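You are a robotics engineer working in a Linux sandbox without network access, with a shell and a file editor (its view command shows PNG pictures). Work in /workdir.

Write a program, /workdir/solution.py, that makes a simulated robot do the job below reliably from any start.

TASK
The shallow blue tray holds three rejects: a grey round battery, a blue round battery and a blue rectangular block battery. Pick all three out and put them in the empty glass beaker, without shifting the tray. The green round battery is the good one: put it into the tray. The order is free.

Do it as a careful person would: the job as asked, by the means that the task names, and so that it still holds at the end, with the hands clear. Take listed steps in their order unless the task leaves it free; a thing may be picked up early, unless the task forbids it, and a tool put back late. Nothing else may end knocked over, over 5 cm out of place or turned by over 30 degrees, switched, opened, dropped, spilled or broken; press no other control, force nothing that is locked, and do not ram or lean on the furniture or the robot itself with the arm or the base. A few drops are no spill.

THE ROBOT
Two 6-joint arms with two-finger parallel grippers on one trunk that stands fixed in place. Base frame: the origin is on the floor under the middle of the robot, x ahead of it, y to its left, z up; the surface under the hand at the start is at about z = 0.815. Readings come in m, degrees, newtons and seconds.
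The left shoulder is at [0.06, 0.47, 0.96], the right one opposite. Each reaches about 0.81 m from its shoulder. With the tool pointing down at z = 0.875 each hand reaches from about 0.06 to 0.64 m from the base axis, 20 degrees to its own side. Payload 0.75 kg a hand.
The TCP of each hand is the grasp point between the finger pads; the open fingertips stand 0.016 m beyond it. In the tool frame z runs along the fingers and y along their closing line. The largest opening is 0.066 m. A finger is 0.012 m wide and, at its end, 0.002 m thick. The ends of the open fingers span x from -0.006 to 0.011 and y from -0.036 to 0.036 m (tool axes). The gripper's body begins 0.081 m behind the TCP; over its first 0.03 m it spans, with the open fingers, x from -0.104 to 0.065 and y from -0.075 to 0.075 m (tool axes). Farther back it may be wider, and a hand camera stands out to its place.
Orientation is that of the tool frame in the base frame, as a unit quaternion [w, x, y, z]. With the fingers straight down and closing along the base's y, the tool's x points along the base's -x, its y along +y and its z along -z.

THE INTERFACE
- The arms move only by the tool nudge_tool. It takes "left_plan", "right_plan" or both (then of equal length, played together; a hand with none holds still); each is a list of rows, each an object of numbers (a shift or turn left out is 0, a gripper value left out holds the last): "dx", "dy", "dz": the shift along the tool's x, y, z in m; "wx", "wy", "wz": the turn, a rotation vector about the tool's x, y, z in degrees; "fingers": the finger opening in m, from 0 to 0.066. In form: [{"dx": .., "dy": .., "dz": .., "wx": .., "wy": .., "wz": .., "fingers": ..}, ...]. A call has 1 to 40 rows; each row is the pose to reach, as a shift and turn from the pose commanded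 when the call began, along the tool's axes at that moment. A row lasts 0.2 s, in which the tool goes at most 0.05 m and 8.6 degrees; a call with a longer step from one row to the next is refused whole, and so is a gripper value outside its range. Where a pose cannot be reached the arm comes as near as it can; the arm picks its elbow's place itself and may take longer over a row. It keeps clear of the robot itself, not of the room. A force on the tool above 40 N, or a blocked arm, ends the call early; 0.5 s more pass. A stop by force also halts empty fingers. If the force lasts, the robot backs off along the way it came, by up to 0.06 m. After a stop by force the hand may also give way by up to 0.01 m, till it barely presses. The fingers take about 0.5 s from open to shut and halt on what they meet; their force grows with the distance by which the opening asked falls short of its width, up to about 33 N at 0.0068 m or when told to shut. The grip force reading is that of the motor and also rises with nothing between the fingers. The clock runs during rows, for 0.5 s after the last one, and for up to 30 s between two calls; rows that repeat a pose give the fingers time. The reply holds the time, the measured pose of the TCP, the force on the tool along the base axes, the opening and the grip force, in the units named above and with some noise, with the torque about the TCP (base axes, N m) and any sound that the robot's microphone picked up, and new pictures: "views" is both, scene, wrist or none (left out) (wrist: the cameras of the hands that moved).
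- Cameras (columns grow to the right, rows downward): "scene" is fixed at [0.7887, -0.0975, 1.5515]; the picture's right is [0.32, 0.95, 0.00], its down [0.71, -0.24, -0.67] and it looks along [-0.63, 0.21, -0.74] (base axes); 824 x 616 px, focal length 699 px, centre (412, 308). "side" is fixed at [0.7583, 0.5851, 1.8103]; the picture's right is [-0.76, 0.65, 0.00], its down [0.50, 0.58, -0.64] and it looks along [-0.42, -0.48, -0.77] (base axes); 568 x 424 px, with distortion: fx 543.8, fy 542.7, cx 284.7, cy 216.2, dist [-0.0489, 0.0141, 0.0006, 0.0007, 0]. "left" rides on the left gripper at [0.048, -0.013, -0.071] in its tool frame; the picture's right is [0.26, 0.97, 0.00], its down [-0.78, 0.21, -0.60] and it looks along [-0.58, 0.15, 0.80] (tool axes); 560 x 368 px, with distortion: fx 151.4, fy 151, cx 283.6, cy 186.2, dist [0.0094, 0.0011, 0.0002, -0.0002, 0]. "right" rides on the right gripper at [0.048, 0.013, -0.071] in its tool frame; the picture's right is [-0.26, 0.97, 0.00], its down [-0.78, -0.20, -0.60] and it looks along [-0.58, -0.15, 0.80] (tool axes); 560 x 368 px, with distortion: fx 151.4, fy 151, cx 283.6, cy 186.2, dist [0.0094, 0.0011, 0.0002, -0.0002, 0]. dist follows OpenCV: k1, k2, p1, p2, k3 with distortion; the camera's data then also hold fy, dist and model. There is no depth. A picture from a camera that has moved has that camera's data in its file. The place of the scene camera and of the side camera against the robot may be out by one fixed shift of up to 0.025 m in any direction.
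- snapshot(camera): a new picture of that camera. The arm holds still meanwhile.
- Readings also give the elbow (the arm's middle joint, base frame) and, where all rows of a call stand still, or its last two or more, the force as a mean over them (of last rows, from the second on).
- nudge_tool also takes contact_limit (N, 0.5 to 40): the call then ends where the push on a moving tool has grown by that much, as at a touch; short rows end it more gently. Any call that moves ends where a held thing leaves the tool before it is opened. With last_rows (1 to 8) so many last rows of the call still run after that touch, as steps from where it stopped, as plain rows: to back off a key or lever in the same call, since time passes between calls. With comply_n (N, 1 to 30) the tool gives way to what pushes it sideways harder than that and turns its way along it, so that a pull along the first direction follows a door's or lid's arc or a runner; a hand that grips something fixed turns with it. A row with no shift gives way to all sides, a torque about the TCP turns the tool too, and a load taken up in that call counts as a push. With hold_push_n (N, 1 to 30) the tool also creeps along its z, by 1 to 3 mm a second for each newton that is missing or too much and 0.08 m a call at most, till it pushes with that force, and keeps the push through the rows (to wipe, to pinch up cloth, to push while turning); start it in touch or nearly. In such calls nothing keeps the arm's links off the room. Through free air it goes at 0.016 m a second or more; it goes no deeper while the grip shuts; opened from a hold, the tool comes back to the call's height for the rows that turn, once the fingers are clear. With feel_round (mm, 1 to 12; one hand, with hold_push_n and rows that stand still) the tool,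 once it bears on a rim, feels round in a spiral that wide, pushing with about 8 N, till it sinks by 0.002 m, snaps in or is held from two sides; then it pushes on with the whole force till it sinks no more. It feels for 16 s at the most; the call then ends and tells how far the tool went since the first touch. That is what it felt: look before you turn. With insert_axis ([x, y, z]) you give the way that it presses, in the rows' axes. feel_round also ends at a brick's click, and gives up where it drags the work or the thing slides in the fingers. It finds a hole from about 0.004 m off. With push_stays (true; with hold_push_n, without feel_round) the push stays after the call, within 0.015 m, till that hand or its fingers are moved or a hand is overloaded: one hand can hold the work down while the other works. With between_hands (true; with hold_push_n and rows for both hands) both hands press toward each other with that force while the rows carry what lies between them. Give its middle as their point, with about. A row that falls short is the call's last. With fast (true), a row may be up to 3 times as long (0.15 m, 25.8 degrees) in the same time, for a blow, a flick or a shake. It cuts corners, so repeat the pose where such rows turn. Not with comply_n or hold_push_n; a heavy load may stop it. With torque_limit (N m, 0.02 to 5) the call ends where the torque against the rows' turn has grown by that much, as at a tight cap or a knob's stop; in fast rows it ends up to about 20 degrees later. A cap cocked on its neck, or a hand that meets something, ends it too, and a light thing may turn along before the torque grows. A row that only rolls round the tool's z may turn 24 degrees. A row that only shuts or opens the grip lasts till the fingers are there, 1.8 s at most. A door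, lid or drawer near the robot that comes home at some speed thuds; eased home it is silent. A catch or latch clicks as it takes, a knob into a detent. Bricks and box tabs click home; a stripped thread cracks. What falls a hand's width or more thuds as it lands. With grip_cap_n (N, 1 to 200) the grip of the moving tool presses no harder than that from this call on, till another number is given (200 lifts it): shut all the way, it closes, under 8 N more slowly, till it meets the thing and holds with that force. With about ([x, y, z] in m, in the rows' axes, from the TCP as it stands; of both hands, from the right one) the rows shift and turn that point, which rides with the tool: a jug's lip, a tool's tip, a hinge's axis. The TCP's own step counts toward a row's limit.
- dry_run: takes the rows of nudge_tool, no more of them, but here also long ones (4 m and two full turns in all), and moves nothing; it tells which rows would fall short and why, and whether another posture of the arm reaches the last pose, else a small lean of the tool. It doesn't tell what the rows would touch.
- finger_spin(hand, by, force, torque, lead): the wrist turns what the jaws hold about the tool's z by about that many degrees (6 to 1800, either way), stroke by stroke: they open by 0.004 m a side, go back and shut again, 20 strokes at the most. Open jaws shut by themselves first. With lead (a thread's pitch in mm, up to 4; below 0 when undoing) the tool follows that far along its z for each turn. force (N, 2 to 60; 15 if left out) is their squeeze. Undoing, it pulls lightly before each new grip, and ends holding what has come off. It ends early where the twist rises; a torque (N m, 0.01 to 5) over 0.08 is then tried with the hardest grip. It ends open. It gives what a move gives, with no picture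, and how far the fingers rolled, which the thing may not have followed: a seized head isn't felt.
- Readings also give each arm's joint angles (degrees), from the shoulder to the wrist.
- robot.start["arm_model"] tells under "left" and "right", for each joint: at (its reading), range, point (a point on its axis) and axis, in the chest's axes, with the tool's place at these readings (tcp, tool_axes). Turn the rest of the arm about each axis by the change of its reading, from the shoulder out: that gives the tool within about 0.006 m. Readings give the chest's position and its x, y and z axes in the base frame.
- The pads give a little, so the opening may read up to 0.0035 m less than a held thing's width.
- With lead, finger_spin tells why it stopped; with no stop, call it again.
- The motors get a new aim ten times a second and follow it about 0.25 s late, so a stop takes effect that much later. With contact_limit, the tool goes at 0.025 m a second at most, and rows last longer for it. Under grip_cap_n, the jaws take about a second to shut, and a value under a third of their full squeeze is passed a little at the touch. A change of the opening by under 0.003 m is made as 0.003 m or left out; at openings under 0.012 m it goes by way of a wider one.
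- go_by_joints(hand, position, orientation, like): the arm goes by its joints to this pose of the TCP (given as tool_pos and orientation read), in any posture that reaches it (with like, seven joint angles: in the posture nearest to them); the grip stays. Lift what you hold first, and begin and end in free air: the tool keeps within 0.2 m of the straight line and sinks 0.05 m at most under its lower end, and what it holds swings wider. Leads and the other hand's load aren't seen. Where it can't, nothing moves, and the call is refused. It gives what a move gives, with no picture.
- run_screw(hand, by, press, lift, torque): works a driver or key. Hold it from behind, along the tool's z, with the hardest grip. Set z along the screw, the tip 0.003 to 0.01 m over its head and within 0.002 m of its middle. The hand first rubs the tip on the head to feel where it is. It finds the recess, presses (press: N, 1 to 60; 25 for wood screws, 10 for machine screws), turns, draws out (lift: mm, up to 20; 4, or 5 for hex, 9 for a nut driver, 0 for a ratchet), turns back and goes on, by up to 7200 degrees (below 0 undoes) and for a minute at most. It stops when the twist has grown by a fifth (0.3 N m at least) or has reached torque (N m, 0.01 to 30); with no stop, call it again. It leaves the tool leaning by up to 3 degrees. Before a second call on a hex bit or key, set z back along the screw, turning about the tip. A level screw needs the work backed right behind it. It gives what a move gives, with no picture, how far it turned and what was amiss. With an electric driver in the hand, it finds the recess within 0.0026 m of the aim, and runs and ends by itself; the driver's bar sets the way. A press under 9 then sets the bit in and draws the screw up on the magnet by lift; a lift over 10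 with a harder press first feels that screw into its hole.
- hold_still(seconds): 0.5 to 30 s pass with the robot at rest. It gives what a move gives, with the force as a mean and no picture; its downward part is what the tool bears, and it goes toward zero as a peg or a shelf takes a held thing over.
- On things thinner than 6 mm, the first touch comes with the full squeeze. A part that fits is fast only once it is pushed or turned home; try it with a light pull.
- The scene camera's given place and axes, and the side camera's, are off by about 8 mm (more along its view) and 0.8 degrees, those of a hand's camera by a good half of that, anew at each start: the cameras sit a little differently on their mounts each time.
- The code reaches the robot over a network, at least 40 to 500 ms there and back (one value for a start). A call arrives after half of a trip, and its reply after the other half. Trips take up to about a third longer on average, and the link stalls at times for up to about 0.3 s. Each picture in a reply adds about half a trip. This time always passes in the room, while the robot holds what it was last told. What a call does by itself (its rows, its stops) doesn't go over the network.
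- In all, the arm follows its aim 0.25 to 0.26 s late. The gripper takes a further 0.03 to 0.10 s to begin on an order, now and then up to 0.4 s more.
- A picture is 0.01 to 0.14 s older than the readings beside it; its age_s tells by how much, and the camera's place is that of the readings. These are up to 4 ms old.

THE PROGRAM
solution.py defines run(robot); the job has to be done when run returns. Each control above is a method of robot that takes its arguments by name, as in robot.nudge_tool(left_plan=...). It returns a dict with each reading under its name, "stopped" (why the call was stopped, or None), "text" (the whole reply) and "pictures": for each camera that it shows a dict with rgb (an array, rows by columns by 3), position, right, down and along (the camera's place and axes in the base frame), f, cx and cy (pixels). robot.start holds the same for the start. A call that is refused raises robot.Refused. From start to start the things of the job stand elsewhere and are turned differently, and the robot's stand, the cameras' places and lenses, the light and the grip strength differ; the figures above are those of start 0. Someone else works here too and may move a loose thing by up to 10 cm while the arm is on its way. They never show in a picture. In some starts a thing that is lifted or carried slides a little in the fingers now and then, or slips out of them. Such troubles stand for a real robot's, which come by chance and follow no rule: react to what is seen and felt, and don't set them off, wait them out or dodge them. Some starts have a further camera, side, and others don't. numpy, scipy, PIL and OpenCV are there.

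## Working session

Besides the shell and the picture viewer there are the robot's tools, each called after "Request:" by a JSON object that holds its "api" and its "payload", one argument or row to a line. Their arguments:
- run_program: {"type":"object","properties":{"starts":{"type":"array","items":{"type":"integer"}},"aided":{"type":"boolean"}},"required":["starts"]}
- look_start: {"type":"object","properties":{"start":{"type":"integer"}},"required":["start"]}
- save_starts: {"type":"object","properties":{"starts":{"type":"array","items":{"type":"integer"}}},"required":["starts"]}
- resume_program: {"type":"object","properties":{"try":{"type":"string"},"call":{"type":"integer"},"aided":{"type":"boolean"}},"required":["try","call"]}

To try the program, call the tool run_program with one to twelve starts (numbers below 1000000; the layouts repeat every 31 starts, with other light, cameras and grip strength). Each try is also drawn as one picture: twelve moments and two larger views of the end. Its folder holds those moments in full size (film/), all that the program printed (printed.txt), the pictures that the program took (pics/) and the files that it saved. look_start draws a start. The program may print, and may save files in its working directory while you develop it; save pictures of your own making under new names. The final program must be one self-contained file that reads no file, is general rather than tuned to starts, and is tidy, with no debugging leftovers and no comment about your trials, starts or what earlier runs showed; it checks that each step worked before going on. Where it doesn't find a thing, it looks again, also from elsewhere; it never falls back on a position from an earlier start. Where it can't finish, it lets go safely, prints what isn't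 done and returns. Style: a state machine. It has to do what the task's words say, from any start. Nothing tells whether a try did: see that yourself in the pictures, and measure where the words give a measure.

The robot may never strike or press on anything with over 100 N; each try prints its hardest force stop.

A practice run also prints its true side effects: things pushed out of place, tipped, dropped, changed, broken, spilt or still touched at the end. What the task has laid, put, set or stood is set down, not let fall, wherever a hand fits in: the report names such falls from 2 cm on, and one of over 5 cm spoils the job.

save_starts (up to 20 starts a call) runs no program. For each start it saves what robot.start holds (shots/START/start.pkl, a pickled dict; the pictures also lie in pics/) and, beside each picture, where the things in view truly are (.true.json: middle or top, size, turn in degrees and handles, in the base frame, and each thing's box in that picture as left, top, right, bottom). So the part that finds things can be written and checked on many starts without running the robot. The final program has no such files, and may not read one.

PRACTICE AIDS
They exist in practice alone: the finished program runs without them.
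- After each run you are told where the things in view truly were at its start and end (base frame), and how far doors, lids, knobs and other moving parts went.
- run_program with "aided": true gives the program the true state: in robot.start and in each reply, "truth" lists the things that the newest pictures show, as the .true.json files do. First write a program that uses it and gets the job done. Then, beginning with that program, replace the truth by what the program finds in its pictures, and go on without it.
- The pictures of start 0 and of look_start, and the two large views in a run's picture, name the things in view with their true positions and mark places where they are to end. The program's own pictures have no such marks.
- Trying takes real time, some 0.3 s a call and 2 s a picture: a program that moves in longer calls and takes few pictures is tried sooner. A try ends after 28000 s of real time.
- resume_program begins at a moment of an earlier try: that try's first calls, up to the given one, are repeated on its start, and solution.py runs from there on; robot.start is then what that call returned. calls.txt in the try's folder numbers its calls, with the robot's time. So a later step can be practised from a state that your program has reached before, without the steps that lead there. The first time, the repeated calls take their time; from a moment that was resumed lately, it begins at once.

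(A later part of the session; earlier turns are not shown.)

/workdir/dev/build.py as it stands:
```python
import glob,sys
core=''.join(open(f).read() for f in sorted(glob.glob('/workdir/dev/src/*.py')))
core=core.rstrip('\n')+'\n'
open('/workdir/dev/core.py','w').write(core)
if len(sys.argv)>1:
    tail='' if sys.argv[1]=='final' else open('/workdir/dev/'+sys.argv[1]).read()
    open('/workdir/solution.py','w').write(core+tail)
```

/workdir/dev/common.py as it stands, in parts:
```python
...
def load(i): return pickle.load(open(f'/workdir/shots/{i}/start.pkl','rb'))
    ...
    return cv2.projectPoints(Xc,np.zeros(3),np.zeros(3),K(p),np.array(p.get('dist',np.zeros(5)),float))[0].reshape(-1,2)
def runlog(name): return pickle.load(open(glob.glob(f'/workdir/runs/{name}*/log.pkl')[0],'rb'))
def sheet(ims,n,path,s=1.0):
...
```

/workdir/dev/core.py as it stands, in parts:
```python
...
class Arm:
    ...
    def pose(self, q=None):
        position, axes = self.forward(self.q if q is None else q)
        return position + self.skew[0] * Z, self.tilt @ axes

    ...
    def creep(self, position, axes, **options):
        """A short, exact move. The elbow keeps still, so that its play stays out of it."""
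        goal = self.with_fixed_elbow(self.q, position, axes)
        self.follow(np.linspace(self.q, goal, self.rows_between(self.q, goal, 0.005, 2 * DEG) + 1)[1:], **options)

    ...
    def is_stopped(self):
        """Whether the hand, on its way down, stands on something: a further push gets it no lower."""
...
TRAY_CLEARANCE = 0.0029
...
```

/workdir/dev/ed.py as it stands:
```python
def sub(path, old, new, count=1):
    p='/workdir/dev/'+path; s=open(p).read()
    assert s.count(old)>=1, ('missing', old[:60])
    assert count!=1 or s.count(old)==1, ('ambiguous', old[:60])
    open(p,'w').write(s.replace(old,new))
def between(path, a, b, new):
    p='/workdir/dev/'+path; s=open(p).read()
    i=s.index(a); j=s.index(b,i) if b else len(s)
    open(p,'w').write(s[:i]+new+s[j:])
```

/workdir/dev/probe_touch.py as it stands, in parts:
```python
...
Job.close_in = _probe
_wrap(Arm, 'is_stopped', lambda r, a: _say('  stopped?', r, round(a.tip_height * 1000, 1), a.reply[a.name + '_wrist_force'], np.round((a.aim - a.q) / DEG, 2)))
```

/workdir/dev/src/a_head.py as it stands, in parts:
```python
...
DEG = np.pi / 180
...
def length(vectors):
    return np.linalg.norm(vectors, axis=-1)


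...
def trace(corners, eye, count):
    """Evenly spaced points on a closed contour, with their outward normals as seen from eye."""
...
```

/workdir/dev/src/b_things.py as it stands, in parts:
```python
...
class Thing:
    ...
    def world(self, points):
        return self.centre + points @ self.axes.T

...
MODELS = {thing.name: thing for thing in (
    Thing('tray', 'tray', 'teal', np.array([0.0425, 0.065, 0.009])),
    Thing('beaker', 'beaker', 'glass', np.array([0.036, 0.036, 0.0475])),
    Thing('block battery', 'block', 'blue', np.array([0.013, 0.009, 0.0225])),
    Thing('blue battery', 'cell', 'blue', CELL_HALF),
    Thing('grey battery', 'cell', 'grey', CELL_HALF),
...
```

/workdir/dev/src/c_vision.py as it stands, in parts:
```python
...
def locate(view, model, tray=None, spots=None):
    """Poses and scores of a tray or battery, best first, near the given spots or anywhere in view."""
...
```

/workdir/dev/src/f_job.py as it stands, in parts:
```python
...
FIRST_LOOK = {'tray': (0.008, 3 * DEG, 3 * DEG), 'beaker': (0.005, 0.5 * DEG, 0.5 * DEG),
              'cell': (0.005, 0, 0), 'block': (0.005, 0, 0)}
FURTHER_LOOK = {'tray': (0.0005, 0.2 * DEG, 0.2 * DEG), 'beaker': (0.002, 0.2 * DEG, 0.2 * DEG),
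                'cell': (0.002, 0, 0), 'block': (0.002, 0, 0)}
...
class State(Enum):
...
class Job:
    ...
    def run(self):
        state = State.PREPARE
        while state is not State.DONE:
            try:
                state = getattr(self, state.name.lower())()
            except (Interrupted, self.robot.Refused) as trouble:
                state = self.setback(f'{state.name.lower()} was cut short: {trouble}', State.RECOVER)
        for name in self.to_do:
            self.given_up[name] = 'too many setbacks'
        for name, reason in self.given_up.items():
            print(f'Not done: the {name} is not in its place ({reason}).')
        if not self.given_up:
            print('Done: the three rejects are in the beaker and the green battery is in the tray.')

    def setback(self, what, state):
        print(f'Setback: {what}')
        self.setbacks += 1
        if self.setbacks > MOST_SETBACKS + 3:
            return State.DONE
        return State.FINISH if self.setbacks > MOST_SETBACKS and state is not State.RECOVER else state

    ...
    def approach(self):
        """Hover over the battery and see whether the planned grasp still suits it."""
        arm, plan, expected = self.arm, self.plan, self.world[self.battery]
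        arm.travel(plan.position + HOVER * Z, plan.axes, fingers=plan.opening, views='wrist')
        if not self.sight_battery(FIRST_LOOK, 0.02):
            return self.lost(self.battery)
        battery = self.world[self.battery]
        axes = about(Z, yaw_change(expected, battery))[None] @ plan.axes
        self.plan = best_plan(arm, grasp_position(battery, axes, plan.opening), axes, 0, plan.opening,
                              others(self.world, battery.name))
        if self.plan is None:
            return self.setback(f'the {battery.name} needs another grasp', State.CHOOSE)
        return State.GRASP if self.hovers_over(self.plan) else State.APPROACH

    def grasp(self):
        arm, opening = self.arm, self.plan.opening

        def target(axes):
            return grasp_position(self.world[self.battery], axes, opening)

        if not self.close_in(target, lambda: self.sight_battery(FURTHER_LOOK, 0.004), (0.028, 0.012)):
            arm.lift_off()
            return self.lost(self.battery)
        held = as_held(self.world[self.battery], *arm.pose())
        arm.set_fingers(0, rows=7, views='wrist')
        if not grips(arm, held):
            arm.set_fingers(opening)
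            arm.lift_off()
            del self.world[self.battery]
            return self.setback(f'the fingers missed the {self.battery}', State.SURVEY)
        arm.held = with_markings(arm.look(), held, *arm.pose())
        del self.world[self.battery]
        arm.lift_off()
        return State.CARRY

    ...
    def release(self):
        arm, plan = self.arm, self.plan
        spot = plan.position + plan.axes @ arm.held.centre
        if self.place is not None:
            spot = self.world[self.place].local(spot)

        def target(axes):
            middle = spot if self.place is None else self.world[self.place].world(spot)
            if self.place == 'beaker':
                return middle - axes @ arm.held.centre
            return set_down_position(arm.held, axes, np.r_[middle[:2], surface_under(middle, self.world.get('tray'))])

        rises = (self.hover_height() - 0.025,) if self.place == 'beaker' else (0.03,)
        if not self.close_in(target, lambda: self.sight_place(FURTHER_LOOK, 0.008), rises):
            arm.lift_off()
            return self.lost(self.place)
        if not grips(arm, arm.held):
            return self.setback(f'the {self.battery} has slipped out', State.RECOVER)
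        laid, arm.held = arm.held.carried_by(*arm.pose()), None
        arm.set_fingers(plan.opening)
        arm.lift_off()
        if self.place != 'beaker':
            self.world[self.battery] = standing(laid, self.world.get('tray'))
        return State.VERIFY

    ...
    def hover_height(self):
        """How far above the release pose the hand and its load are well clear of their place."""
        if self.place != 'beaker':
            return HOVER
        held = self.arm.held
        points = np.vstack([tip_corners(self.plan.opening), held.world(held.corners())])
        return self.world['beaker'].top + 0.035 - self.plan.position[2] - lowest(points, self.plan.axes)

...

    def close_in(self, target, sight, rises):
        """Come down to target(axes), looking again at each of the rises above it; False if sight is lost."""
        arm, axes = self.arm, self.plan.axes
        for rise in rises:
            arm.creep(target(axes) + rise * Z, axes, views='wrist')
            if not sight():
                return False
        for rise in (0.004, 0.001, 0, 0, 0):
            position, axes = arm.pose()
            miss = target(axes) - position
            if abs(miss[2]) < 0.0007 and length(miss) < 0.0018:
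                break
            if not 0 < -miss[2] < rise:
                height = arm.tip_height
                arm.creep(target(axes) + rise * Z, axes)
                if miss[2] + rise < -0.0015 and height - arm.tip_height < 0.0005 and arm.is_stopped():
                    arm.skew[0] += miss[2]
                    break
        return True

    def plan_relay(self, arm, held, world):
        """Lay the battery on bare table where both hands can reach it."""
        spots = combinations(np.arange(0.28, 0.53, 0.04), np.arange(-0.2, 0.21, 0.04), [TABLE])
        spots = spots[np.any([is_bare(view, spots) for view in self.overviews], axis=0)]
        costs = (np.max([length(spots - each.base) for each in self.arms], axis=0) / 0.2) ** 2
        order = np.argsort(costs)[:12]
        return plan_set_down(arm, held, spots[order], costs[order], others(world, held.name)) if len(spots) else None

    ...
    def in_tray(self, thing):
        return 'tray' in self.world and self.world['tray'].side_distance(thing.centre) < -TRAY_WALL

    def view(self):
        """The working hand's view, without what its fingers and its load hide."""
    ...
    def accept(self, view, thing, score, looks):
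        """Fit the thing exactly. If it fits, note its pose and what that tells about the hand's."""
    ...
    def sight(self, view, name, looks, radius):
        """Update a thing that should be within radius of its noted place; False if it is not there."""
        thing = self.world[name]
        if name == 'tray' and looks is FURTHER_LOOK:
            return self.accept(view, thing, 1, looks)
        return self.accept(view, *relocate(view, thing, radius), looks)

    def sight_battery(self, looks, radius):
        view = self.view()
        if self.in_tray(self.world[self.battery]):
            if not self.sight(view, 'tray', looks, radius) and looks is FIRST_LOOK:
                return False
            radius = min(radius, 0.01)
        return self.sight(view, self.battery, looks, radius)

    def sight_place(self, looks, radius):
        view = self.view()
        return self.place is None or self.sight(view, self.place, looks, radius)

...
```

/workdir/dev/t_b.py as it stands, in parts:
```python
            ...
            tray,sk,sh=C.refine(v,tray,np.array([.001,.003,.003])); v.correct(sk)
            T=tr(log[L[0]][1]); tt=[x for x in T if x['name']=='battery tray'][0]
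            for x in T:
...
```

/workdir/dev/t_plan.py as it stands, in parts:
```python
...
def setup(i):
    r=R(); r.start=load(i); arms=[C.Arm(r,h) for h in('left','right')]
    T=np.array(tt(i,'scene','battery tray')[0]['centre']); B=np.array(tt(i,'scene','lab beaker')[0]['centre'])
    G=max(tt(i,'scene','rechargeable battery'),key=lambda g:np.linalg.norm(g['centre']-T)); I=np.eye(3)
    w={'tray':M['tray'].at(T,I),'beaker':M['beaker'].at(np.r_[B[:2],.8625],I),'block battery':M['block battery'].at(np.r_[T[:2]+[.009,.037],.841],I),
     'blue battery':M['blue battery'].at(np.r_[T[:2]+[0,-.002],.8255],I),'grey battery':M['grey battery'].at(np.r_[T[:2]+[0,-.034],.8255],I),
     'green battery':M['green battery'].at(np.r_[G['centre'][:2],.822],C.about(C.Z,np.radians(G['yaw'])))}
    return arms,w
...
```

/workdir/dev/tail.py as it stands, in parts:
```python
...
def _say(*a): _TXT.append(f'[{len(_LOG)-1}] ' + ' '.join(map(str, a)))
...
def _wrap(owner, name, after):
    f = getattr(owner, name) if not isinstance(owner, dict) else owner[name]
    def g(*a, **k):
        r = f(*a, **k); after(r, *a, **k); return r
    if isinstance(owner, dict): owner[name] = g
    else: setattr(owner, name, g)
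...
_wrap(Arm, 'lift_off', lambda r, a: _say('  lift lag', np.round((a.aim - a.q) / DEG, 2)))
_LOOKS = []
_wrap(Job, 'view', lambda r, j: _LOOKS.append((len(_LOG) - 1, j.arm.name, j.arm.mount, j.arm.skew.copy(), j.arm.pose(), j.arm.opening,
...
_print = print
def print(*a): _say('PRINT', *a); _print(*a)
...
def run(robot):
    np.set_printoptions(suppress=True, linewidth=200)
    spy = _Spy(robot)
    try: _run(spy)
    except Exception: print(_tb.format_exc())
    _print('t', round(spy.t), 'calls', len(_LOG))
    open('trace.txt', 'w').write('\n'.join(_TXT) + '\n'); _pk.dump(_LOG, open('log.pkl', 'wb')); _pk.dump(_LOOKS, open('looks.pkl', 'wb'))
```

View /workdir/out/a.jpg

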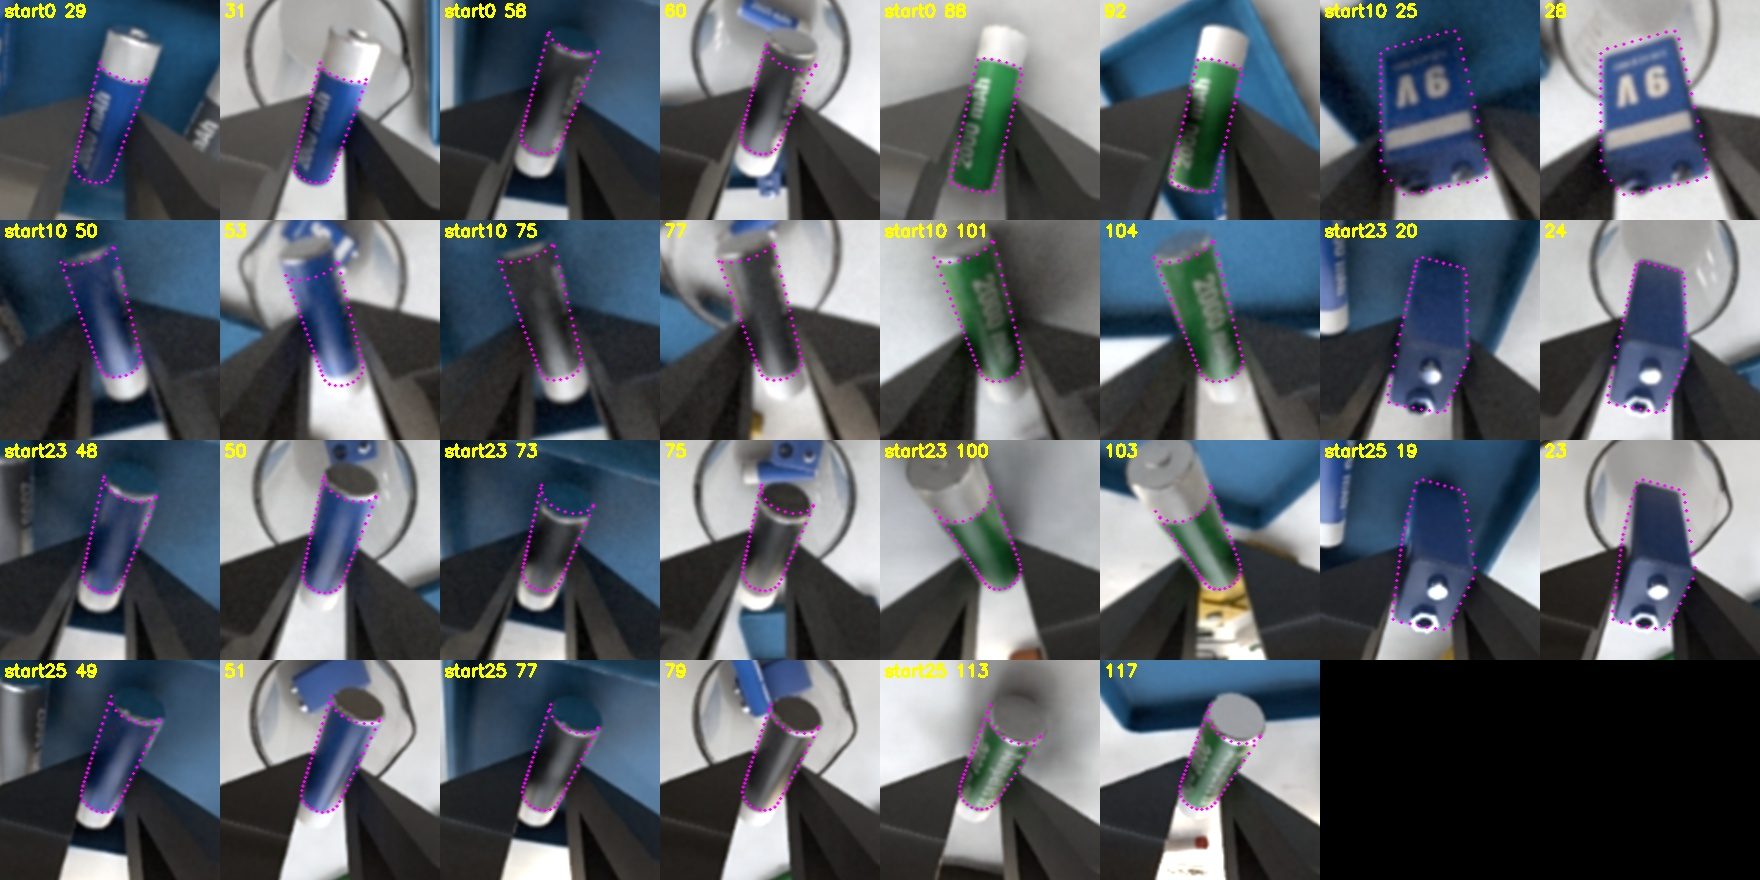

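```bash
cd /workdir/dev; python - <<'E'
from ed import *
between('src/f_job.py','    def close_in(self','    def plan_relay','''    def close_in(self, target, sight, rises, clearance):
        """Come down to target(axes), looking again at each of the rises above it; False if the way is not as seen.

        The target is meant to be that clearance above whatever is under the hand.
        """
        arm, axes = self.arm, self.plan.axes
        for rise in rises:
            arm.creep(target(axes) + rise * Z, axes, views='wrist')
            if not sight():
                return False
        for rise in (0.004, 0.001, 0, 0, 0, 0):
            position, axes = arm.pose()
            miss = target(axes) - position
            if abs(miss[2]) < 0.0007 and length(miss) < 0.0018:
                break
            if 0 < -miss[2] < rise:
                continue
            height = arm.tip_height
            arm.creep(target(axes) + rise * Z, axes)
            if miss[2] + rise < -0.0015 and height - arm.tip_height < 0.0005 and arm.is_stopped():
                if miss[2] < -0.009:
                    return False
                arm.skew[0] += miss[2] - clearance
                if clearance == 0:
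                    break
        return True

''')
sub('src/f_job.py','''        if not self.close_in(target, lambda: self.sight_battery(FURTHER_LOOK, 0.004), (0.028, 0.012)):''',
'''        clearance = TRAY_CLEARANCE * self.in_tray(self.world[self.battery])
        if not self.close_in(target, lambda: self.sight_battery(FURTHER_LOOK, 0.004), (0.028, 0.012), clearance):''')
sub('src/f_job.py','''        rises = (self.hover_height() - 0.025,) if self.place == 'beaker' else (0.03,)
        if not self.close_in(target, lambda: self.sight_place(FURTHER_LOOK, 0.008), rises):''',
'''        rise, clearance = (self.hover_height() - 0.025, 0) if self.place == 'beaker' else (0.03, TRAY_CLEARANCE)
        if not self.close_in(target, lambda: self.sight_place(FURTHER_LOOK, 0.008), [rise], clearance):''')
sub('src/f_job.py','''        if self.plan is None:
            return self.setback(f'the {battery.name} needs another grasp', State.CHOOSE)
''','''        if self.plan is None or abs(battery.top - expected.top) > 0.004:
            return self.setback(f'the {battery.name} needs another grasp', State.CHOOSE)
''')
sub('src/f_job.py','''            return self.accept(view, thing, 1, looks)
        return''','''            return self.accept(view, thing, 1, looks)
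        if name in self.to_do and looks is FIRST_LOOK:
            found = locate(view, MODELS[name], self.world.get('tray'), [(thing.centre, radius)])
            return self.accept(view, *found[0], looks)
        return''')
sub('src/f_job.py','''        view = self.view()
        if self.in_tray(self.world[self.battery]):
            if not self.sight(view, 'tray', looks, radius) and looks is FIRST_LOOK:
                return False
            radius = min(radius, 0.01)
''','''        view = self.view()
        if self.in_tray(self.world[self.battery]):
            if not self.sight(view, 'tray', looks, radius) and looks is FIRST_LOOK:
                return False
            radius = min(radius, 0.012)
''')
s=open('tail.py').read()
s=s.replace("_LOOKS = []","_wrap(Arm, 'is_stopped', lambda r, a: _say('  stopped?', r, round(a.tip_height * 1000, 1), a.reply[a.name + '_wrist_force'], np.round((a.aim - a.q) / DEG, 2)))\n_LOOKS = []")
s=s.replace("_print('t', round(spy.t), 'calls', len(_LOG))\n    ","")
open('tail.py','w').write(s)
E
python build.py tail.py
cat > rep.py <<'E'
# short report of runs: python rep.py 011
import sys,glob,re,pickle,numpy as np
np.set_printoptions(suppress=True,precision=0,linewidth=200)
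def tr(r):
    t=r.get('truth') or []; t=t.get('things',t) if isinstance(t,dict) else t
    return [x for x in t if 'centre' in x]
for d in sorted(sum((glob.glob(f'/workdir/runs/{a}*') for a in sys.argv[1:]),[]),key=lambda d:(d.split('_')[0],int(d.split('start')[1]))):
    try: log=pickle.load(open(d+'/log.pkl','rb'))
    except Exception as e: print(d,'no log'); continue
    T=open(d+'/trace.txt').read().split('\n')
    out=[]
    for name,short in (('battery tray','tray'),('lab beaker','beaker')):
        last=None
        for i,(n,r,k) in enumerate(log):
            c=[np.array(x['centre'])*1000 for x in tr(r) if x['name']==name]
            if c:
                if last is not None and np.linalg.norm(c[0]-last)>(0.5 if short=='tray' else 2.5): out.append(f'{short}@{i}{c[0]-last}')
                last=c[0]
    plans=[re.sub(r'.*APPROACH (\w)\w+ (\w+).*cost ([\d.]+) lean (\d+) roll (-?\d+).*',r'\1:\2 \3/\4/\5',l) for l in T if 'CHOOSE -> APPROACH' in l]
    drops=[re.sub(r'.*cost ([\d.]+) lean (\d+) roll (-?\d+).*',r'\1/\2',l) for l in T if 'CARRY -> RELEASE' in l]
    held=[l.split(']')[0][1:]+':'+str(np.array(eval(l.split('held ')[1])[0])-eval(l.split('held ')[1])[2])+str(round(eval(l.split('held ')[1])[4])) for l in T if '  held' in l and (lambda h:np.linalg.norm(np.array(h[0])-h[2])>3 or abs(h[4])>10)(eval(l.split('held ')[1]))]
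    stops=[l.split(']')[0][1:] for l in T if 'stopped? True' in l]
    print(d.split('/')[-1],len(log),'|',', '.join(plans),'| drops',*drops)
    if out or held or stops: print('     ',*out,*(['held']+held if held else []),*(['stops']+stops if stops else []))
    for l in T:
        if 'PRINT' in l and 'Done: the three' not in l: print('      ',l[:150].replace('PRINT ',''))
E
```

```text
(no output)
```

Request:
{"api": "run_program", "payload": {
  "starts": [0,1,2,3,4,5,6,7],
  "aided": true
}}

```text
start 0: the program ran to its end; ended at 287 s after 112 calls; force stops 0; side effects: none; picture: runs/011_start0/film.png
truly, at the start (base frame, m): block battery middle [0.499, 0.137, 0.843], turned 0.0 degrees; lab beaker middle [0.385, 0.142, 0.862], turned 156.0 degrees; rechargeable battery middle [0.49, 0.066, 0.826], turned 0.0 degrees; rechargeable battery middle [0.49, 0.098, 0.826], turned 0.0 degrees; rechargeable battery middle [0.297, -0.14, 0.822], turned -19.0 degrees; battery tray top [0.49, 0.1, 0.818], turned -90.0 degrees; battery tray middle [0.49, 0.1, 0.824], turned -90.0 degrees; tester spring contact middle [0.571, 0.207, 0.841], slid to -0.0 (shut 0.0, open 0.004); cross screwdriver middle [0.55, -0.13, 0.83], turned -84.0 degrees; battery tester middle [0.62, 0.2, 0.829], turned -98.0 degrees; test key middle [0.642, 0.197, 0.844], slid to -0.0 (shut 0.0, open 0.002)
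truly, at the end (base frame, m): block battery middle [0.387, 0.134, 0.843], turned -71.0 degrees; lab beaker middle [0.38, 0.145, 0.862], turned 159.0 degrees; rechargeable battery middle [0.371, 0.161, 0.843], turned 25.0 degrees; rechargeable battery middle [0.371, 0.151, 0.826], turned 61.0 degrees; rechargeable battery middle [0.483, 0.086, 0.826], turned 46.0 degrees; battery tray top [0.491, 0.1, 0.818], turned -90.0 degrees; spray bottle trigger middle [0.64, -0.423, 1.04], turned to -0.0 degrees (shut 0.0, open 20.0); music kit middle [0.359, -0.684, 0.827], turned -90.0 degrees; kitchen scale tare button middle [0.564, 0.515, 0.834], slid to -0.0 (shut 0.0, open 0.002); spray bottle middle [0.627, -0.389, 0.95], turned 110.0 degrees; plywood offcut middle [0.57, 0.46, 0.818], turned -40.0 degrees; tester spring contact middle [0.571, 0.207, 0.841], slid to -0.0 (shut 0.0, open 0.004)
truly, parts that move: tester spring contact slides from 0 (shut) to 4 (open) mm: -0 at the start, -0 to -0 on the way, -0 at the end; test key slides from 0 (shut) to 2 (open) mm: -0 at the start, -0 to -0 on the way, -0 at the end; kitchen scale tare button slides from 0 (shut) to 2 (open) mm: -0 at the start, -0 to -0 on the way, -0 at the end; spray bottle trigger turns from 0 (shut) to 20 (open) degrees: -0 at the start, -0 to -0 on the way, -0 at the end; right spring contact slides from 0 (shut) to 4 (open) mm: -0 at the start, -0 to -0 on the way, -0 at the end; left spring contact slides from 0 (shut) to 4 (open) mm: -0 at the start, -0 to -0 on the way, -0 at the end; charger switch turns from -12 (shut) to 12 (open) degrees: -12 at the start, -12 to -12 on the way, -12 at the end
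Setback: the green battery is no longer where it was
Done: the three rejects are in the beaker and the green battery is in the tray.

start 1: the program ran to its end; ended at 250 s after 98 calls; force stops 0; side effects: none; picture: runs/011_start1/film.png
truly, at the start (base frame, m): block battery middle [0.449, -0.013, 0.843], turned 0.0 degrees; lab beaker middle [0.26, -0.09, 0.862], turned -29.0 degrees; rechargeable battery middle [0.44, -0.084, 0.826], turned 0.0 degrees; rechargeable battery middle [0.44, -0.052, 0.826], turned 0.0 degrees; rechargeable battery middle [0.322, -0.188, 0.822], turned -10.0 degrees; battery tray top [0.44, -0.05, 0.818], turned -90.0 degrees; battery tray middle [0.44, -0.05, 0.824], turned -90.0 degrees; cross screwdriver middle [0.5, -0.28, 0.83], turned -84.0 degrees; tester spring contact middle [0.521, 0.057, 0.841], slid to -0.0 (shut 0.0, open 0.004); battery tester middle [0.57, 0.05, 0.829], turned -98.0 degrees; test key middle [0.592, 0.047, 0.844], slid to -0.0 (shut 0.0, open 0.002); failed print middle [0.61, -0.18, 0.823], turned -90.0 degrees; printed gear middle [0.62, -0.25, 0.826], turned -90.0 degrees; right spring contact middle [0.611, 0.182, 0.841], slid to -0.0 (shut 0.0, open 0.004); plywood offcut middle [0.52, 0.31, 0.818], turned -40.0 degrees; left spring contact middle [0.611, 0.218, 0.841], slid to -0.0 (shut 0.0, open 0.004)
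truly, at the end (base frame, m): block battery middle [0.26, -0.099, 0.832], turned 153.0 degrees; lab beaker middle [0.259, -0.096, 0.862], turned -31.0 degrees; rechargeable battery middle [0.268, -0.105, 0.852], turned 43.0 degrees; rechargeable battery middle [0.252, -0.089, 0.851], turned 47.0 degrees; rechargeable battery middle [0.435, -0.056, 0.826], turned -42.0 degrees; battery tray top [0.438, -0.051, 0.818], turned -90.0 degrees; kitchen scale tare button middle [0.514, 0.365, 0.834], slid to -0.0 (shut 0.0, open 0.002); spray bottle trigger middle [0.59, -0.573, 1.04], turned to -0.0 degrees (shut 0.0, open 20.0); spray bottle middle [0.577, -0.539, 0.95], turned 110.0 degrees; plywood offcut middle [0.52, 0.31, 0.818], turned -40.0 degrees; cross screwdriver middle [0.5, -0.28, 0.83], turned -84.0 degrees; kitchen scale middle [0.6, 0.42, 0.824], turned -90.0 degrees
truly, parts that move: tester spring contact slides from 0 (shut) to 4 (open) mm: -0 at the start, -0 to -0 on the way, -0 at the end; test key slides from 0 (shut) to 2 (open) mm: -0 at the start, -0 to -0 on the way, -0 at the end; right spring contact slides from 0 (shut) to 4 (open) mm: -0 at the start, -0 to -0 on the way, -0 at the end; left spring contact slides from 0 (shut) to 4 (open) mm: -0 at the start, -0 to -0 on the way, -0 at the end; kitchen scale tare button slides from 0 (shut) to 2 (open) mm: -0 at the start, -0 to -0 on the way, -0 at the end; spray bottle trigger turns from 0 (shut) to 20 (open) degrees: -0 at the start, -0 to -0 on the way, -0 at the end
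Done: the three rejects are in the beaker and the green battery is in the tray.

start 2: the program ran to its end; ended at 312 s after 126 calls; force stops 0; side effects: none; picture: runs/011_start2/film.png
truly, at the start (base frame, m): block battery middle [0.599, 0.037, 0.843], turned 0.0 degrees; lab beaker middle [0.46, 0.101, 0.862], turned -103.0 degrees; rechargeable battery middle [0.59, -0.034, 0.826], turned 0.0 degrees; rechargeable battery middle [0.59, -0.002, 0.826], turned 0.0 degrees; rechargeable battery middle [0.514, -0.226, 0.822], turned -114.0 degrees; battery tray top [0.59, 0.0, 0.818], turned -90.0 degrees; index card middle [0.47, 0.97, 0.816], turned -90.0 degrees; bead cup middle [0.71, 0.77, 0.858], turned -90.0 degrees; battery tray middle [0.59, 0.0, 0.824], turned -90.0 degrees
truly, at the end (base frame, m): block battery middle [0.454, 0.1, 0.828], turned 77.0 degrees; lab beaker middle [0.454, 0.097, 0.862], turned -102.0 degrees; rechargeable battery middle [0.455, 0.08, 0.839], turned 1.0 degrees; rechargeable battery middle [0.45, 0.098, 0.843], turned -12.0 degrees; rechargeable battery middle [0.583, -0.022, 0.826], turned -136.0 degrees; battery tray top [0.591, -0.001, 0.818], turned -90.0 degrees
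truly, parts that move: tester spring contact slides from 0 (shut) to 4 (open) mm: -0 at the start, -0 to -0 on the way, -0 at the end; test key slides from 0 (shut) to 2 (open) mm: -0 at the start, -0 to -0 on the way, -0 at the end; right spring contact slides from 0 (shut) to 4 (open) mm: -0 at the start, -0 to -0 on the way, -0 at the end; left spring contact slides from 0 (shut) to 4 (open) mm: -0 at the start, -0 to -0 on the way, -0 at the end; kitchen scale tare button slides from 0 (shut) to 2 (open) mm: -0 at the start, -0 to -0 on the way, -0 at the end; charger switch turns from -12 (shut) to 12 (open) degrees: -12 at the start, -12 to -12 on the way, -12 at the end; spray bottle trigger turns from 0 (shut) to 20 (open) degrees: -0 at the start, -0 to -0 on the way, -0 at the end
Setback: the blue battery needs another grasp
Setback: the fingers missed the blue battery
Setback: the blue battery needs another grasp
Done: the three rejects are in the beaker and the green battery is in the tray.

start 3: the program ran to its end; ended at 248 s after 102 calls; force stops 0; side effects: none; picture: runs/011_start3/film.png
truly, at the start (base frame, m): block battery middle [0.449, -0.013, 0.843], turned 0.0 degrees; lab beaker middle [0.251, -0.088, 0.862], turned 150.0 degrees; rechargeable battery middle [0.44, -0.084, 0.826], turned 0.0 degrees; rechargeable battery middle [0.44, -0.052, 0.826], turned 0.0 degrees; rechargeable battery middle [0.353, -0.248, 0.822], turned -118.0 degrees; battery tray top [0.44, -0.05, 0.818], turned -90.0 degrees; battery tray middle [0.44, -0.05, 0.824], turned -90.0 degrees; cross screwdriver middle [0.5, -0.28, 0.83], turned -84.0 degrees; tester spring contact middle [0.521, 0.057, 0.841], slid to -0.0 (shut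 0.0, open 0.004); battery tester middle [0.57, 0.05, 0.829], turned -98.0 degrees; test key middle [0.592, 0.047, 0.844], slid to -0.0 (shut 0.0, open 0.002); failed print middle [0.61, -0.18, 0.823], turned -90.0 degrees; printed gear middle [0.62, -0.25, 0.826], turned -90.0 degrees; right spring contact middle [0.611, 0.182, 0.841], slid to -0.0 (shut 0.0, open 0.004); plywood offcut middle [0.52, 0.31, 0.818], turned -40.0 degrees; left spring contact middle [0.611, 0.218, 0.841], slid to -0.0 (shut 0.0, open 0.004)
truly, at the end (base frame, m): block battery middle [0.242, -0.104, 0.843], turned 11.0 degrees; lab beaker middle [0.249, -0.089, 0.862], turned 150.0 degrees; rechargeable battery middle [0.238, -0.079, 0.835], turned 39.0 degrees; rechargeable battery middle [0.252, -0.086, 0.826], turned 11.0 degrees; rechargeable battery middle [0.431, -0.06, 0.826], turned -137.0 degrees; battery tray top [0.44, -0.05, 0.818], turned -90.0 degrees; kitchen scale tare button middle [0.514, 0.365, 0.834], slid to -0.0 (shut 0.0, open 0.002); spray bottle trigger middle [0.59, -0.573, 1.04], turned to -0.0 degrees (shut 0.0, open 20.0); spray bottle middle [0.577, -0.539, 0.95], turned 110.0 degrees; plywood offcut middle [0.52, 0.31, 0.818], turned -40.0 degrees; cross screwdriver middle [0.5, -0.28, 0.83], turned -84.0 degrees; kitchen scale middle [0.6, 0.42, 0.824], turned -90.0 degrees
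truly, parts that move: tester spring contact slides from 0 (shut) to 4 (open) mm: -0 at the start, -0 to -0 on the way, -0 at the end; test key slides from 0 (shut) to 2 (open) mm: -0 at the start, -0 to -0 on the way, -0 at the end; right spring contact slides from 0 (shut) to 4 (open) mm: -0 at the start, -0 to -0 on the way, -0 at the end; left spring contact slides from 0 (shut) to 4 (open) mm: -0 at the start, -0 to -0 on the way, -0 at the end; kitchen scale tare button slides from 0 (shut) to 2 (open) mm: -0 at the start, -0 to -0 on the way, -0 at the end; spray bottle trigger turns from 0 (shut) to 20 (open) degrees: -0 at the start, -0 to -0 on the way, -0 at the end
Setback: the green battery is no longer where it was
Done: the three rejects are in the beaker and the green battery is in the tray.

start 4: the program ran to its end; ended at 232 s after 111 calls; force stops 0; side effects: none; picture: runs/011_start4/film.png
truly, at the start (base frame, m): block battery middle [0.499, -0.013, 0.843], turned 0.0 degrees; lab beaker middle [0.327, -0.148, 0.862], turned -175.0 degrees; rechargeable battery middle [0.49, -0.084, 0.826], turned 0.0 degrees; rechargeable battery middle [0.49, -0.052, 0.826], turned 0.0 degrees; rechargeable battery middle [0.457, -0.263, 0.822], turned 114.0 degrees; battery tray top [0.49, -0.05, 0.818], turned -90.0 degrees; bead cup middle [0.61, 0.72, 0.858], turned -90.0 degrees; cross screwdriver middle [0.55, -0.28, 0.83], turned -84.0 degrees; index card middle [0.37, 0.92, 0.816], turned -90.0 degrees; spray bottle trigger middle [0.64, -0.573, 1.04], turned to -0.0 degrees (shut 0.0, open 20.0); spray bottle middle [0.627, -0.539, 0.95], turned 110.0 degrees; battery tray middle [0.49, -0.05, 0.824], turned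 -90.0 degrees; printed gear middle [0.67, -0.25, 0.826], turned -90.0 degrees; kitchen scale tare button middle [0.564, 0.365, 0.834], slid to -0.0 (shut 0.0, open 0.002); failed print middle [0.66, -0.18, 0.823], turned -90.0 degrees; rubber stamp middle [0.58, 0.95, 0.854], turned -90.0 degrees
truly, at the end (base frame, m): block battery middle [0.331, -0.162, 0.847], turned 23.0 degrees; lab beaker middle [0.327, -0.151, 0.862], turned -175.0 degrees; rechargeable battery middle [0.318, -0.14, 0.839], turned 34.0 degrees; rechargeable battery middle [0.326, -0.147, 0.826], turned 18.0 degrees; rechargeable battery middle [0.493, -0.051, 0.826], turned 48.0 degrees; battery tray top [0.49, -0.05, 0.818], turned -90.0 degrees; kitchen scale tare button middle [0.564, 0.365, 0.834], slid to -0.0 (shut 0.0, open 0.002); spray bottle trigger middle [0.64, -0.573, 1.04], turned to -0.0 degrees (shut 0.0, open 20.0); cross screwdriver middle [0.55, -0.28, 0.83], turned -84.0 degrees; spray bottle middle [0.627, -0.539, 0.95], turned 110.0 degrees; plywood offcut middle [0.57, 0.31, 0.818], turned -40.0 degrees; kitchen scale middle [0.65, 0.42, 0.824], turned -90.0 degrees
truly, parts that move: spray bottle trigger turns from 0 (shut) to 20 (open) degrees: -0 at the start, -0 to -0 on the way, -0 at the end; kitchen scale tare button slides from 0 (shut) to 2 (open) mm: -0 at the start, -0 to -0 on the way, -0 at the end; tester spring contact slides from 0 (shut) to 4 (open) mm: -0 at the start, -0 to -0 on the way, -0 at the end; test key slides from 0 (shut) to 2 (open) mm: -0 at the start, -0 to -0 on the way, -0 at the end; right spring contact slides from 0 (shut) to 4 (open) mm: -0 at the start, -0 to -0 on the way, -0 at the end; left spring contact slides from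 0 (shut) to 4 (open) mm: -0 at the start, -0 to -0 on the way, -0 at the end
Done: the three rejects are in the beaker and the green battery is in the tray.

start 5: the program ran to its end; ended at 232 s after 105 calls; force stops 0; side effects: none; picture: runs/011_start5/film.png
truly, at the start (base frame, m): block battery middle [0.499, 0.137, 0.843], turned 0.0 degrees; lab beaker middle [0.377, 0.224, 0.862], turned 28.0 degrees; rechargeable battery middle [0.49, 0.066, 0.826], turned 0.0 degrees; rechargeable battery middle [0.49, 0.098, 0.826], turned 0.0 degrees; rechargeable battery middle [0.473, -0.07, 0.822], turned -39.0 degrees; battery tray top [0.49, 0.1, 0.818], turned -90.0 degrees; battery tray middle [0.49, 0.1, 0.824], turned -90.0 degrees; tester spring contact middle [0.571, 0.207, 0.841], slid to -0.0 (shut 0.0, open 0.004); cross screwdriver middle [0.55, -0.13, 0.83], turned -84.0 degrees; battery tester middle [0.62, 0.2, 0.829], turned -98.0 degrees; test key middle [0.642, 0.197, 0.844], slid to -0.0 (shut 0.0, open 0.002)
truly, at the end (base frame, m): lab beaker middle [0.377, 0.223, 0.862], turned 27.0 degrees; rechargeable battery middle [0.488, 0.1, 0.826], turned -17.0 degrees; battery tray top [0.49, 0.1, 0.818], turned -90.0 degrees; spray bottle trigger middle [0.64, -0.423, 1.04], turned to -0.0 degrees (shut 0.0, open 20.0); music kit middle [0.359, -0.684, 0.827], turned -90.0 degrees; kitchen scale tare button middle [0.564, 0.515, 0.834], slid to -0.0 (shut 0.0, open 0.002); plywood offcut middle [0.57, 0.46, 0.818], turned -40.0 degrees; spray bottle middle [0.627, -0.389, 0.95], turned 110.0 degrees; tester spring contact middle [0.571, 0.207, 0.841], slid to -0.0 (shut 0.0, open 0.004)
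truly, parts that move: tester spring contact slides from 0 (shut) to 4 (open) mm: -0 at the start, -0 to -0 on the way, -0 at the end; test key slides from 0 (shut) to 2 (open) mm: -0 at the start, -0 to -0 on the way, -0 at the end; kitchen scale tare button slides from 0 (shut) to 2 (open) mm: -0 at the start, -0 to -0 on the way, -0 at the end; spray bottle trigger turns from 0 (shut) to 20 (open) degrees: -0 at the start, -0 to -0 on the way, -0 at the end; charger switch turns from -12 (shut) to 12 (open) degrees: -12 at the start, -12 to -12 on the way, -12 at the end; right spring contact slides from 0 (shut) to 4 (open) mm: -0 at the start, -0 to -0 on the way, -0 at the end; left spring contact slides from 0 (shut) to 4 (open) mm: -0 at the start, -0 to -0 on the way, -0 at the end
Done: the three rejects are in the beaker and the green battery is in the tray.

start 6: the program ran to its end; ended at 241 s after 104 calls; force stops 0; side effects: none; picture: runs/011_start6/film.png
truly, at the start (base frame, m): block battery middle [0.499, 0.087, 0.843], turned 0.0 degrees; lab beaker middle [0.373, 0.141, 0.862], turned 92.0 degrees; rechargeable battery middle [0.49, 0.016, 0.826], turned 0.0 degrees; rechargeable battery middle [0.49, 0.048, 0.826], turned 0.0 degrees; rechargeable battery middle [0.278, -0.037, 0.822], turned -99.0 degrees; battery tray top [0.49, 0.05, 0.818], turned -90.0 degrees; battery tray middle [0.49, 0.05, 0.824], turned -90.0 degrees; tester spring contact middle [0.571, 0.157, 0.841], slid to -0.0 (shut 0.0, open 0.004); cross screwdriver middle [0.55, -0.18, 0.83], turned -84.0 degrees; battery tester middle [0.62, 0.15, 0.829], turned -98.0 degrees; test key middle [0.642, 0.147, 0.844], slid to -0.0 (shut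 0.0, open 0.002); plywood offcut middle [0.57, 0.41, 0.818], turned -40.0 degrees; right spring contact middle [0.661, 0.282, 0.841], slid to -0.0 (shut 0.0, open 0.004)
truly, at the end (base frame, m): block battery middle [0.372, 0.145, 0.828], turned 3.0 degrees; lab beaker middle [0.373, 0.14, 0.862], turned 93.0 degrees; rechargeable battery middle [0.376, 0.132, 0.843], turned 23.0 degrees; rechargeable battery middle [0.365, 0.15, 0.843], turned 38.0 degrees; rechargeable battery middle [0.494, 0.05, 0.826], turned -42.0 degrees; battery tray top [0.49, 0.05, 0.818], turned -90.0 degrees; spray bottle trigger middle [0.64, -0.473, 1.04], turned to -0.0 degrees (shut 0.0, open 20.0); kitchen scale tare button middle [0.564, 0.465, 0.834], slid to -0.0 (shut 0.0, open 0.002); plywood offcut middle [0.57, 0.41, 0.818], turned -40.0 degrees; spray bottle middle [0.627, -0.439, 0.95], turned 110.0 degrees; music kit middle [0.359, -0.734, 0.827], turned -90.0 degrees
truly, parts that move: tester spring contact slides from 0 (shut) to 4 (open) mm: -0 at the start, -0 to -0 on the way, -0 at the end; test key slides from 0 (shut) to 2 (open) mm: -0 at the start, -0 to -0 on the way, -0 at the end; right spring contact slides from 0 (shut) to 4 (open) mm: -0 at the start, -0 to -0 on the way, -0 at the end; kitchen scale tare button slides from 0 (shut) to 2 (open) mm: -0 at the start, -0 to -0 on the way, -0 at the end; spray bottle trigger turns from 0 (shut) to 20 (open) degrees: -0 at the start, -0 to -0 on the way, -0 at the end; left spring contact slides from 0 (shut) to 4 (open) mm: -0 at the start, -0 to -0 on the way, -0 at the end; charger switch turns from -12 (shut) to 12 (open) degrees: -12 at the start, -12 to -12 on the way, -12 at the end
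Done: the three rejects are in the beaker and the green battery is in the tray.

start 7: the program ran to its end; ended at 243 s after 107 calls; force stops 0; side effects: none; picture: runs/011_start7/film.png
truly, at the start (base frame, m): block battery middle [0.499, 0.087, 0.843], turned 0.0 degrees; lab beaker middle [0.303, 0.124, 0.862], turned 172.0 degrees; rechargeable battery middle [0.49, 0.016, 0.826], turned 0.0 degrees; rechargeable battery middle [0.49, 0.048, 0.826], turned 0.0 degrees; rechargeable battery middle [0.352, -0.208, 0.822], turned -58.0 degrees; battery tray top [0.49, 0.05, 0.818], turned -90.0 degrees; battery tray middle [0.49, 0.05, 0.824], turned -90.0 degrees; tester spring contact middle [0.571, 0.157, 0.841], slid to -0.0 (shut 0.0, open 0.004); cross screwdriver middle [0.55, -0.18, 0.83], turned -84.0 degrees; battery tester middle [0.62, 0.15, 0.829], turned -98.0 degrees; test key middle [0.642, 0.147, 0.844], slid to -0.0 (shut 0.0, open 0.002); plywood offcut middle [0.57, 0.41, 0.818], turned -40.0 degrees
truly, at the end (base frame, m): lab beaker middle [0.293, 0.13, 0.862], turned 173.0 degrees; rechargeable battery middle [0.493, 0.06, 0.826], turned 75.0 degrees; battery tray top [0.49, 0.05, 0.818], turned -90.0 degrees; spray bottle trigger middle [0.64, -0.473, 1.04], turned to -0.0 degrees (shut 0.0, open 20.0); kitchen scale tare button middle [0.564, 0.465, 0.834], slid to -0.0 (shut 0.0, open 0.002); spray bottle middle [0.627, -0.439, 0.95], turned 110.0 degrees; plywood offcut middle [0.57, 0.41, 0.818], turned -40.0 degrees; music kit middle [0.359, -0.734, 0.827], turned -90.0 degrees
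truly, parts that move: tester spring contact slides from 0 (shut) to 4 (open) mm: -0 at the start, -0 to -0 on the way, -0 at the end; test key slides from 0 (shut) to 2 (open) mm: -0 at the start, -0 to -0 on the way, -0 at the end; kitchen scale tare button slides from 0 (shut) to 2 (open) mm: -0 at the start, -0 to -0 on the way, -0 at the end; spray bottle trigger turns from 0 (shut) to 20 (open) degrees: -0 at the start, -0 to -0 on the way, -0 at the end; charger switch turns from -12 (shut) to 12 (open) degrees: -12 at the start, -12 to -12 on the way, -12 at the end; left spring contact slides from 0 (shut) to 4 (open) mm: -0 at the start, -0 to -0 on the way, -0 at the end; right spring contact slides from 0 (shut) to 4 (open) mm: -0 at the start, -0 to -0 on the way, -0 at the end
Setback: the green battery is no longer where it was
Done: the three rejects are in the beaker and the green battery is in the tray.
```

```bash
cd /workdir/dev; python rep.py 011
```

```text
011_start0 113 | l:block 1.7/0/0, l:blue 2.8/0/0, l:grey 2.2/12/0, l:green 3.5/30/-5, r:green 5.8/36/0 | drops 0.7/0 1.6/0 1.2/0 2.0/37
      tray@40[ 1. -1.  0.] tray@65[0. 1. 0.] beaker@32[-5.  3.  0.] held 101:[ 3.  0. -2.]0 stops 97
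       [84] Setback: the green battery is no longer where it was
011_start1 99 | r:block 2.0/18/0, r:blue 2.0/0/0, r:grey 2.0/0/0, r:green 1.3/12/0 | drops 0.8/10 1.3/0 1.2/0 0.3/14
      tray@93[-2. -1.  0.] beaker@28[-1. -6.  0.] held 24:[-5.  0.  2.]-8
011_start2 127 | l:block 10.5/48/0, l:blue 8.5/37/-10, l:blue 9.5/42/-5, l:blue 9.9/37/-10, l:blue 9.7/39/-15, r:grey 10.8/36/5, r:green 4.5/36/0 | drops 2.1/20 0.4/0 4.8/40 1.9/35
      tray@45[ 2. -1.  0.] tray@64[0. 1. 0.] tray@84[-1. -1.  0.] beaker@31[-5. -4.  0.] held 90:[-4.  0.  2.]-8 stops 111
       [36] Setback: the blue battery needs another grasp
       [50] Setback: the fingers missed the blue battery
       [56] Setback: the blue battery needs another grasp
011_start3 103 | r:block 2.0/18/0, r:blue 2.1/6/0, r:grey 2.0/0/0, r:green 0.8/6/0, r:green 0.8/6/0 | drops 0.7/10 1.2/0 1.2/0 0.0/2
      beaker@28[-2. -2.  0.]
       [79] Setback: the green battery is no longer where it was
011_start4 112 | r:block 2.9/30/0, r:blue 2.4/12/0, r:grey 2.1/6/0, r:green 1.3/12/0 | drops 0.4/10 1.3/0 1.2/0 0.1/12
      beaker@28[ 0. -4.  0.] held 24:[-3.  0.  1.]-8
011_start5 106 | l:block 1.7/0/0, l:blue 2.1/6/0, l:grey 2.2/12/0, l:green 2.0/30/0 | drops 0.6/0 1.2/0 1.3/0 0.1/29
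      stops 89
011_start6 105 | l:block 2.1/12/0, l:blue 2.2/12/0, l:grey 2.7/24/0, l:green 0.9/12/0 | drops 0.7/0 1.3/0 1.2/0 0.0/10
011_start7 108 | l:block 1.9/12/0, l:blue 2.3/12/0, l:grey 2.7/24/0, r:green 2.5/30/0, r:green 3.0/30/0 | drops 0.7/10 1.3/0 1.2/0 0.9/34
      beaker@29[-9.  6.  1.]
       [82] Setback: the green battery is no longer where it was
```

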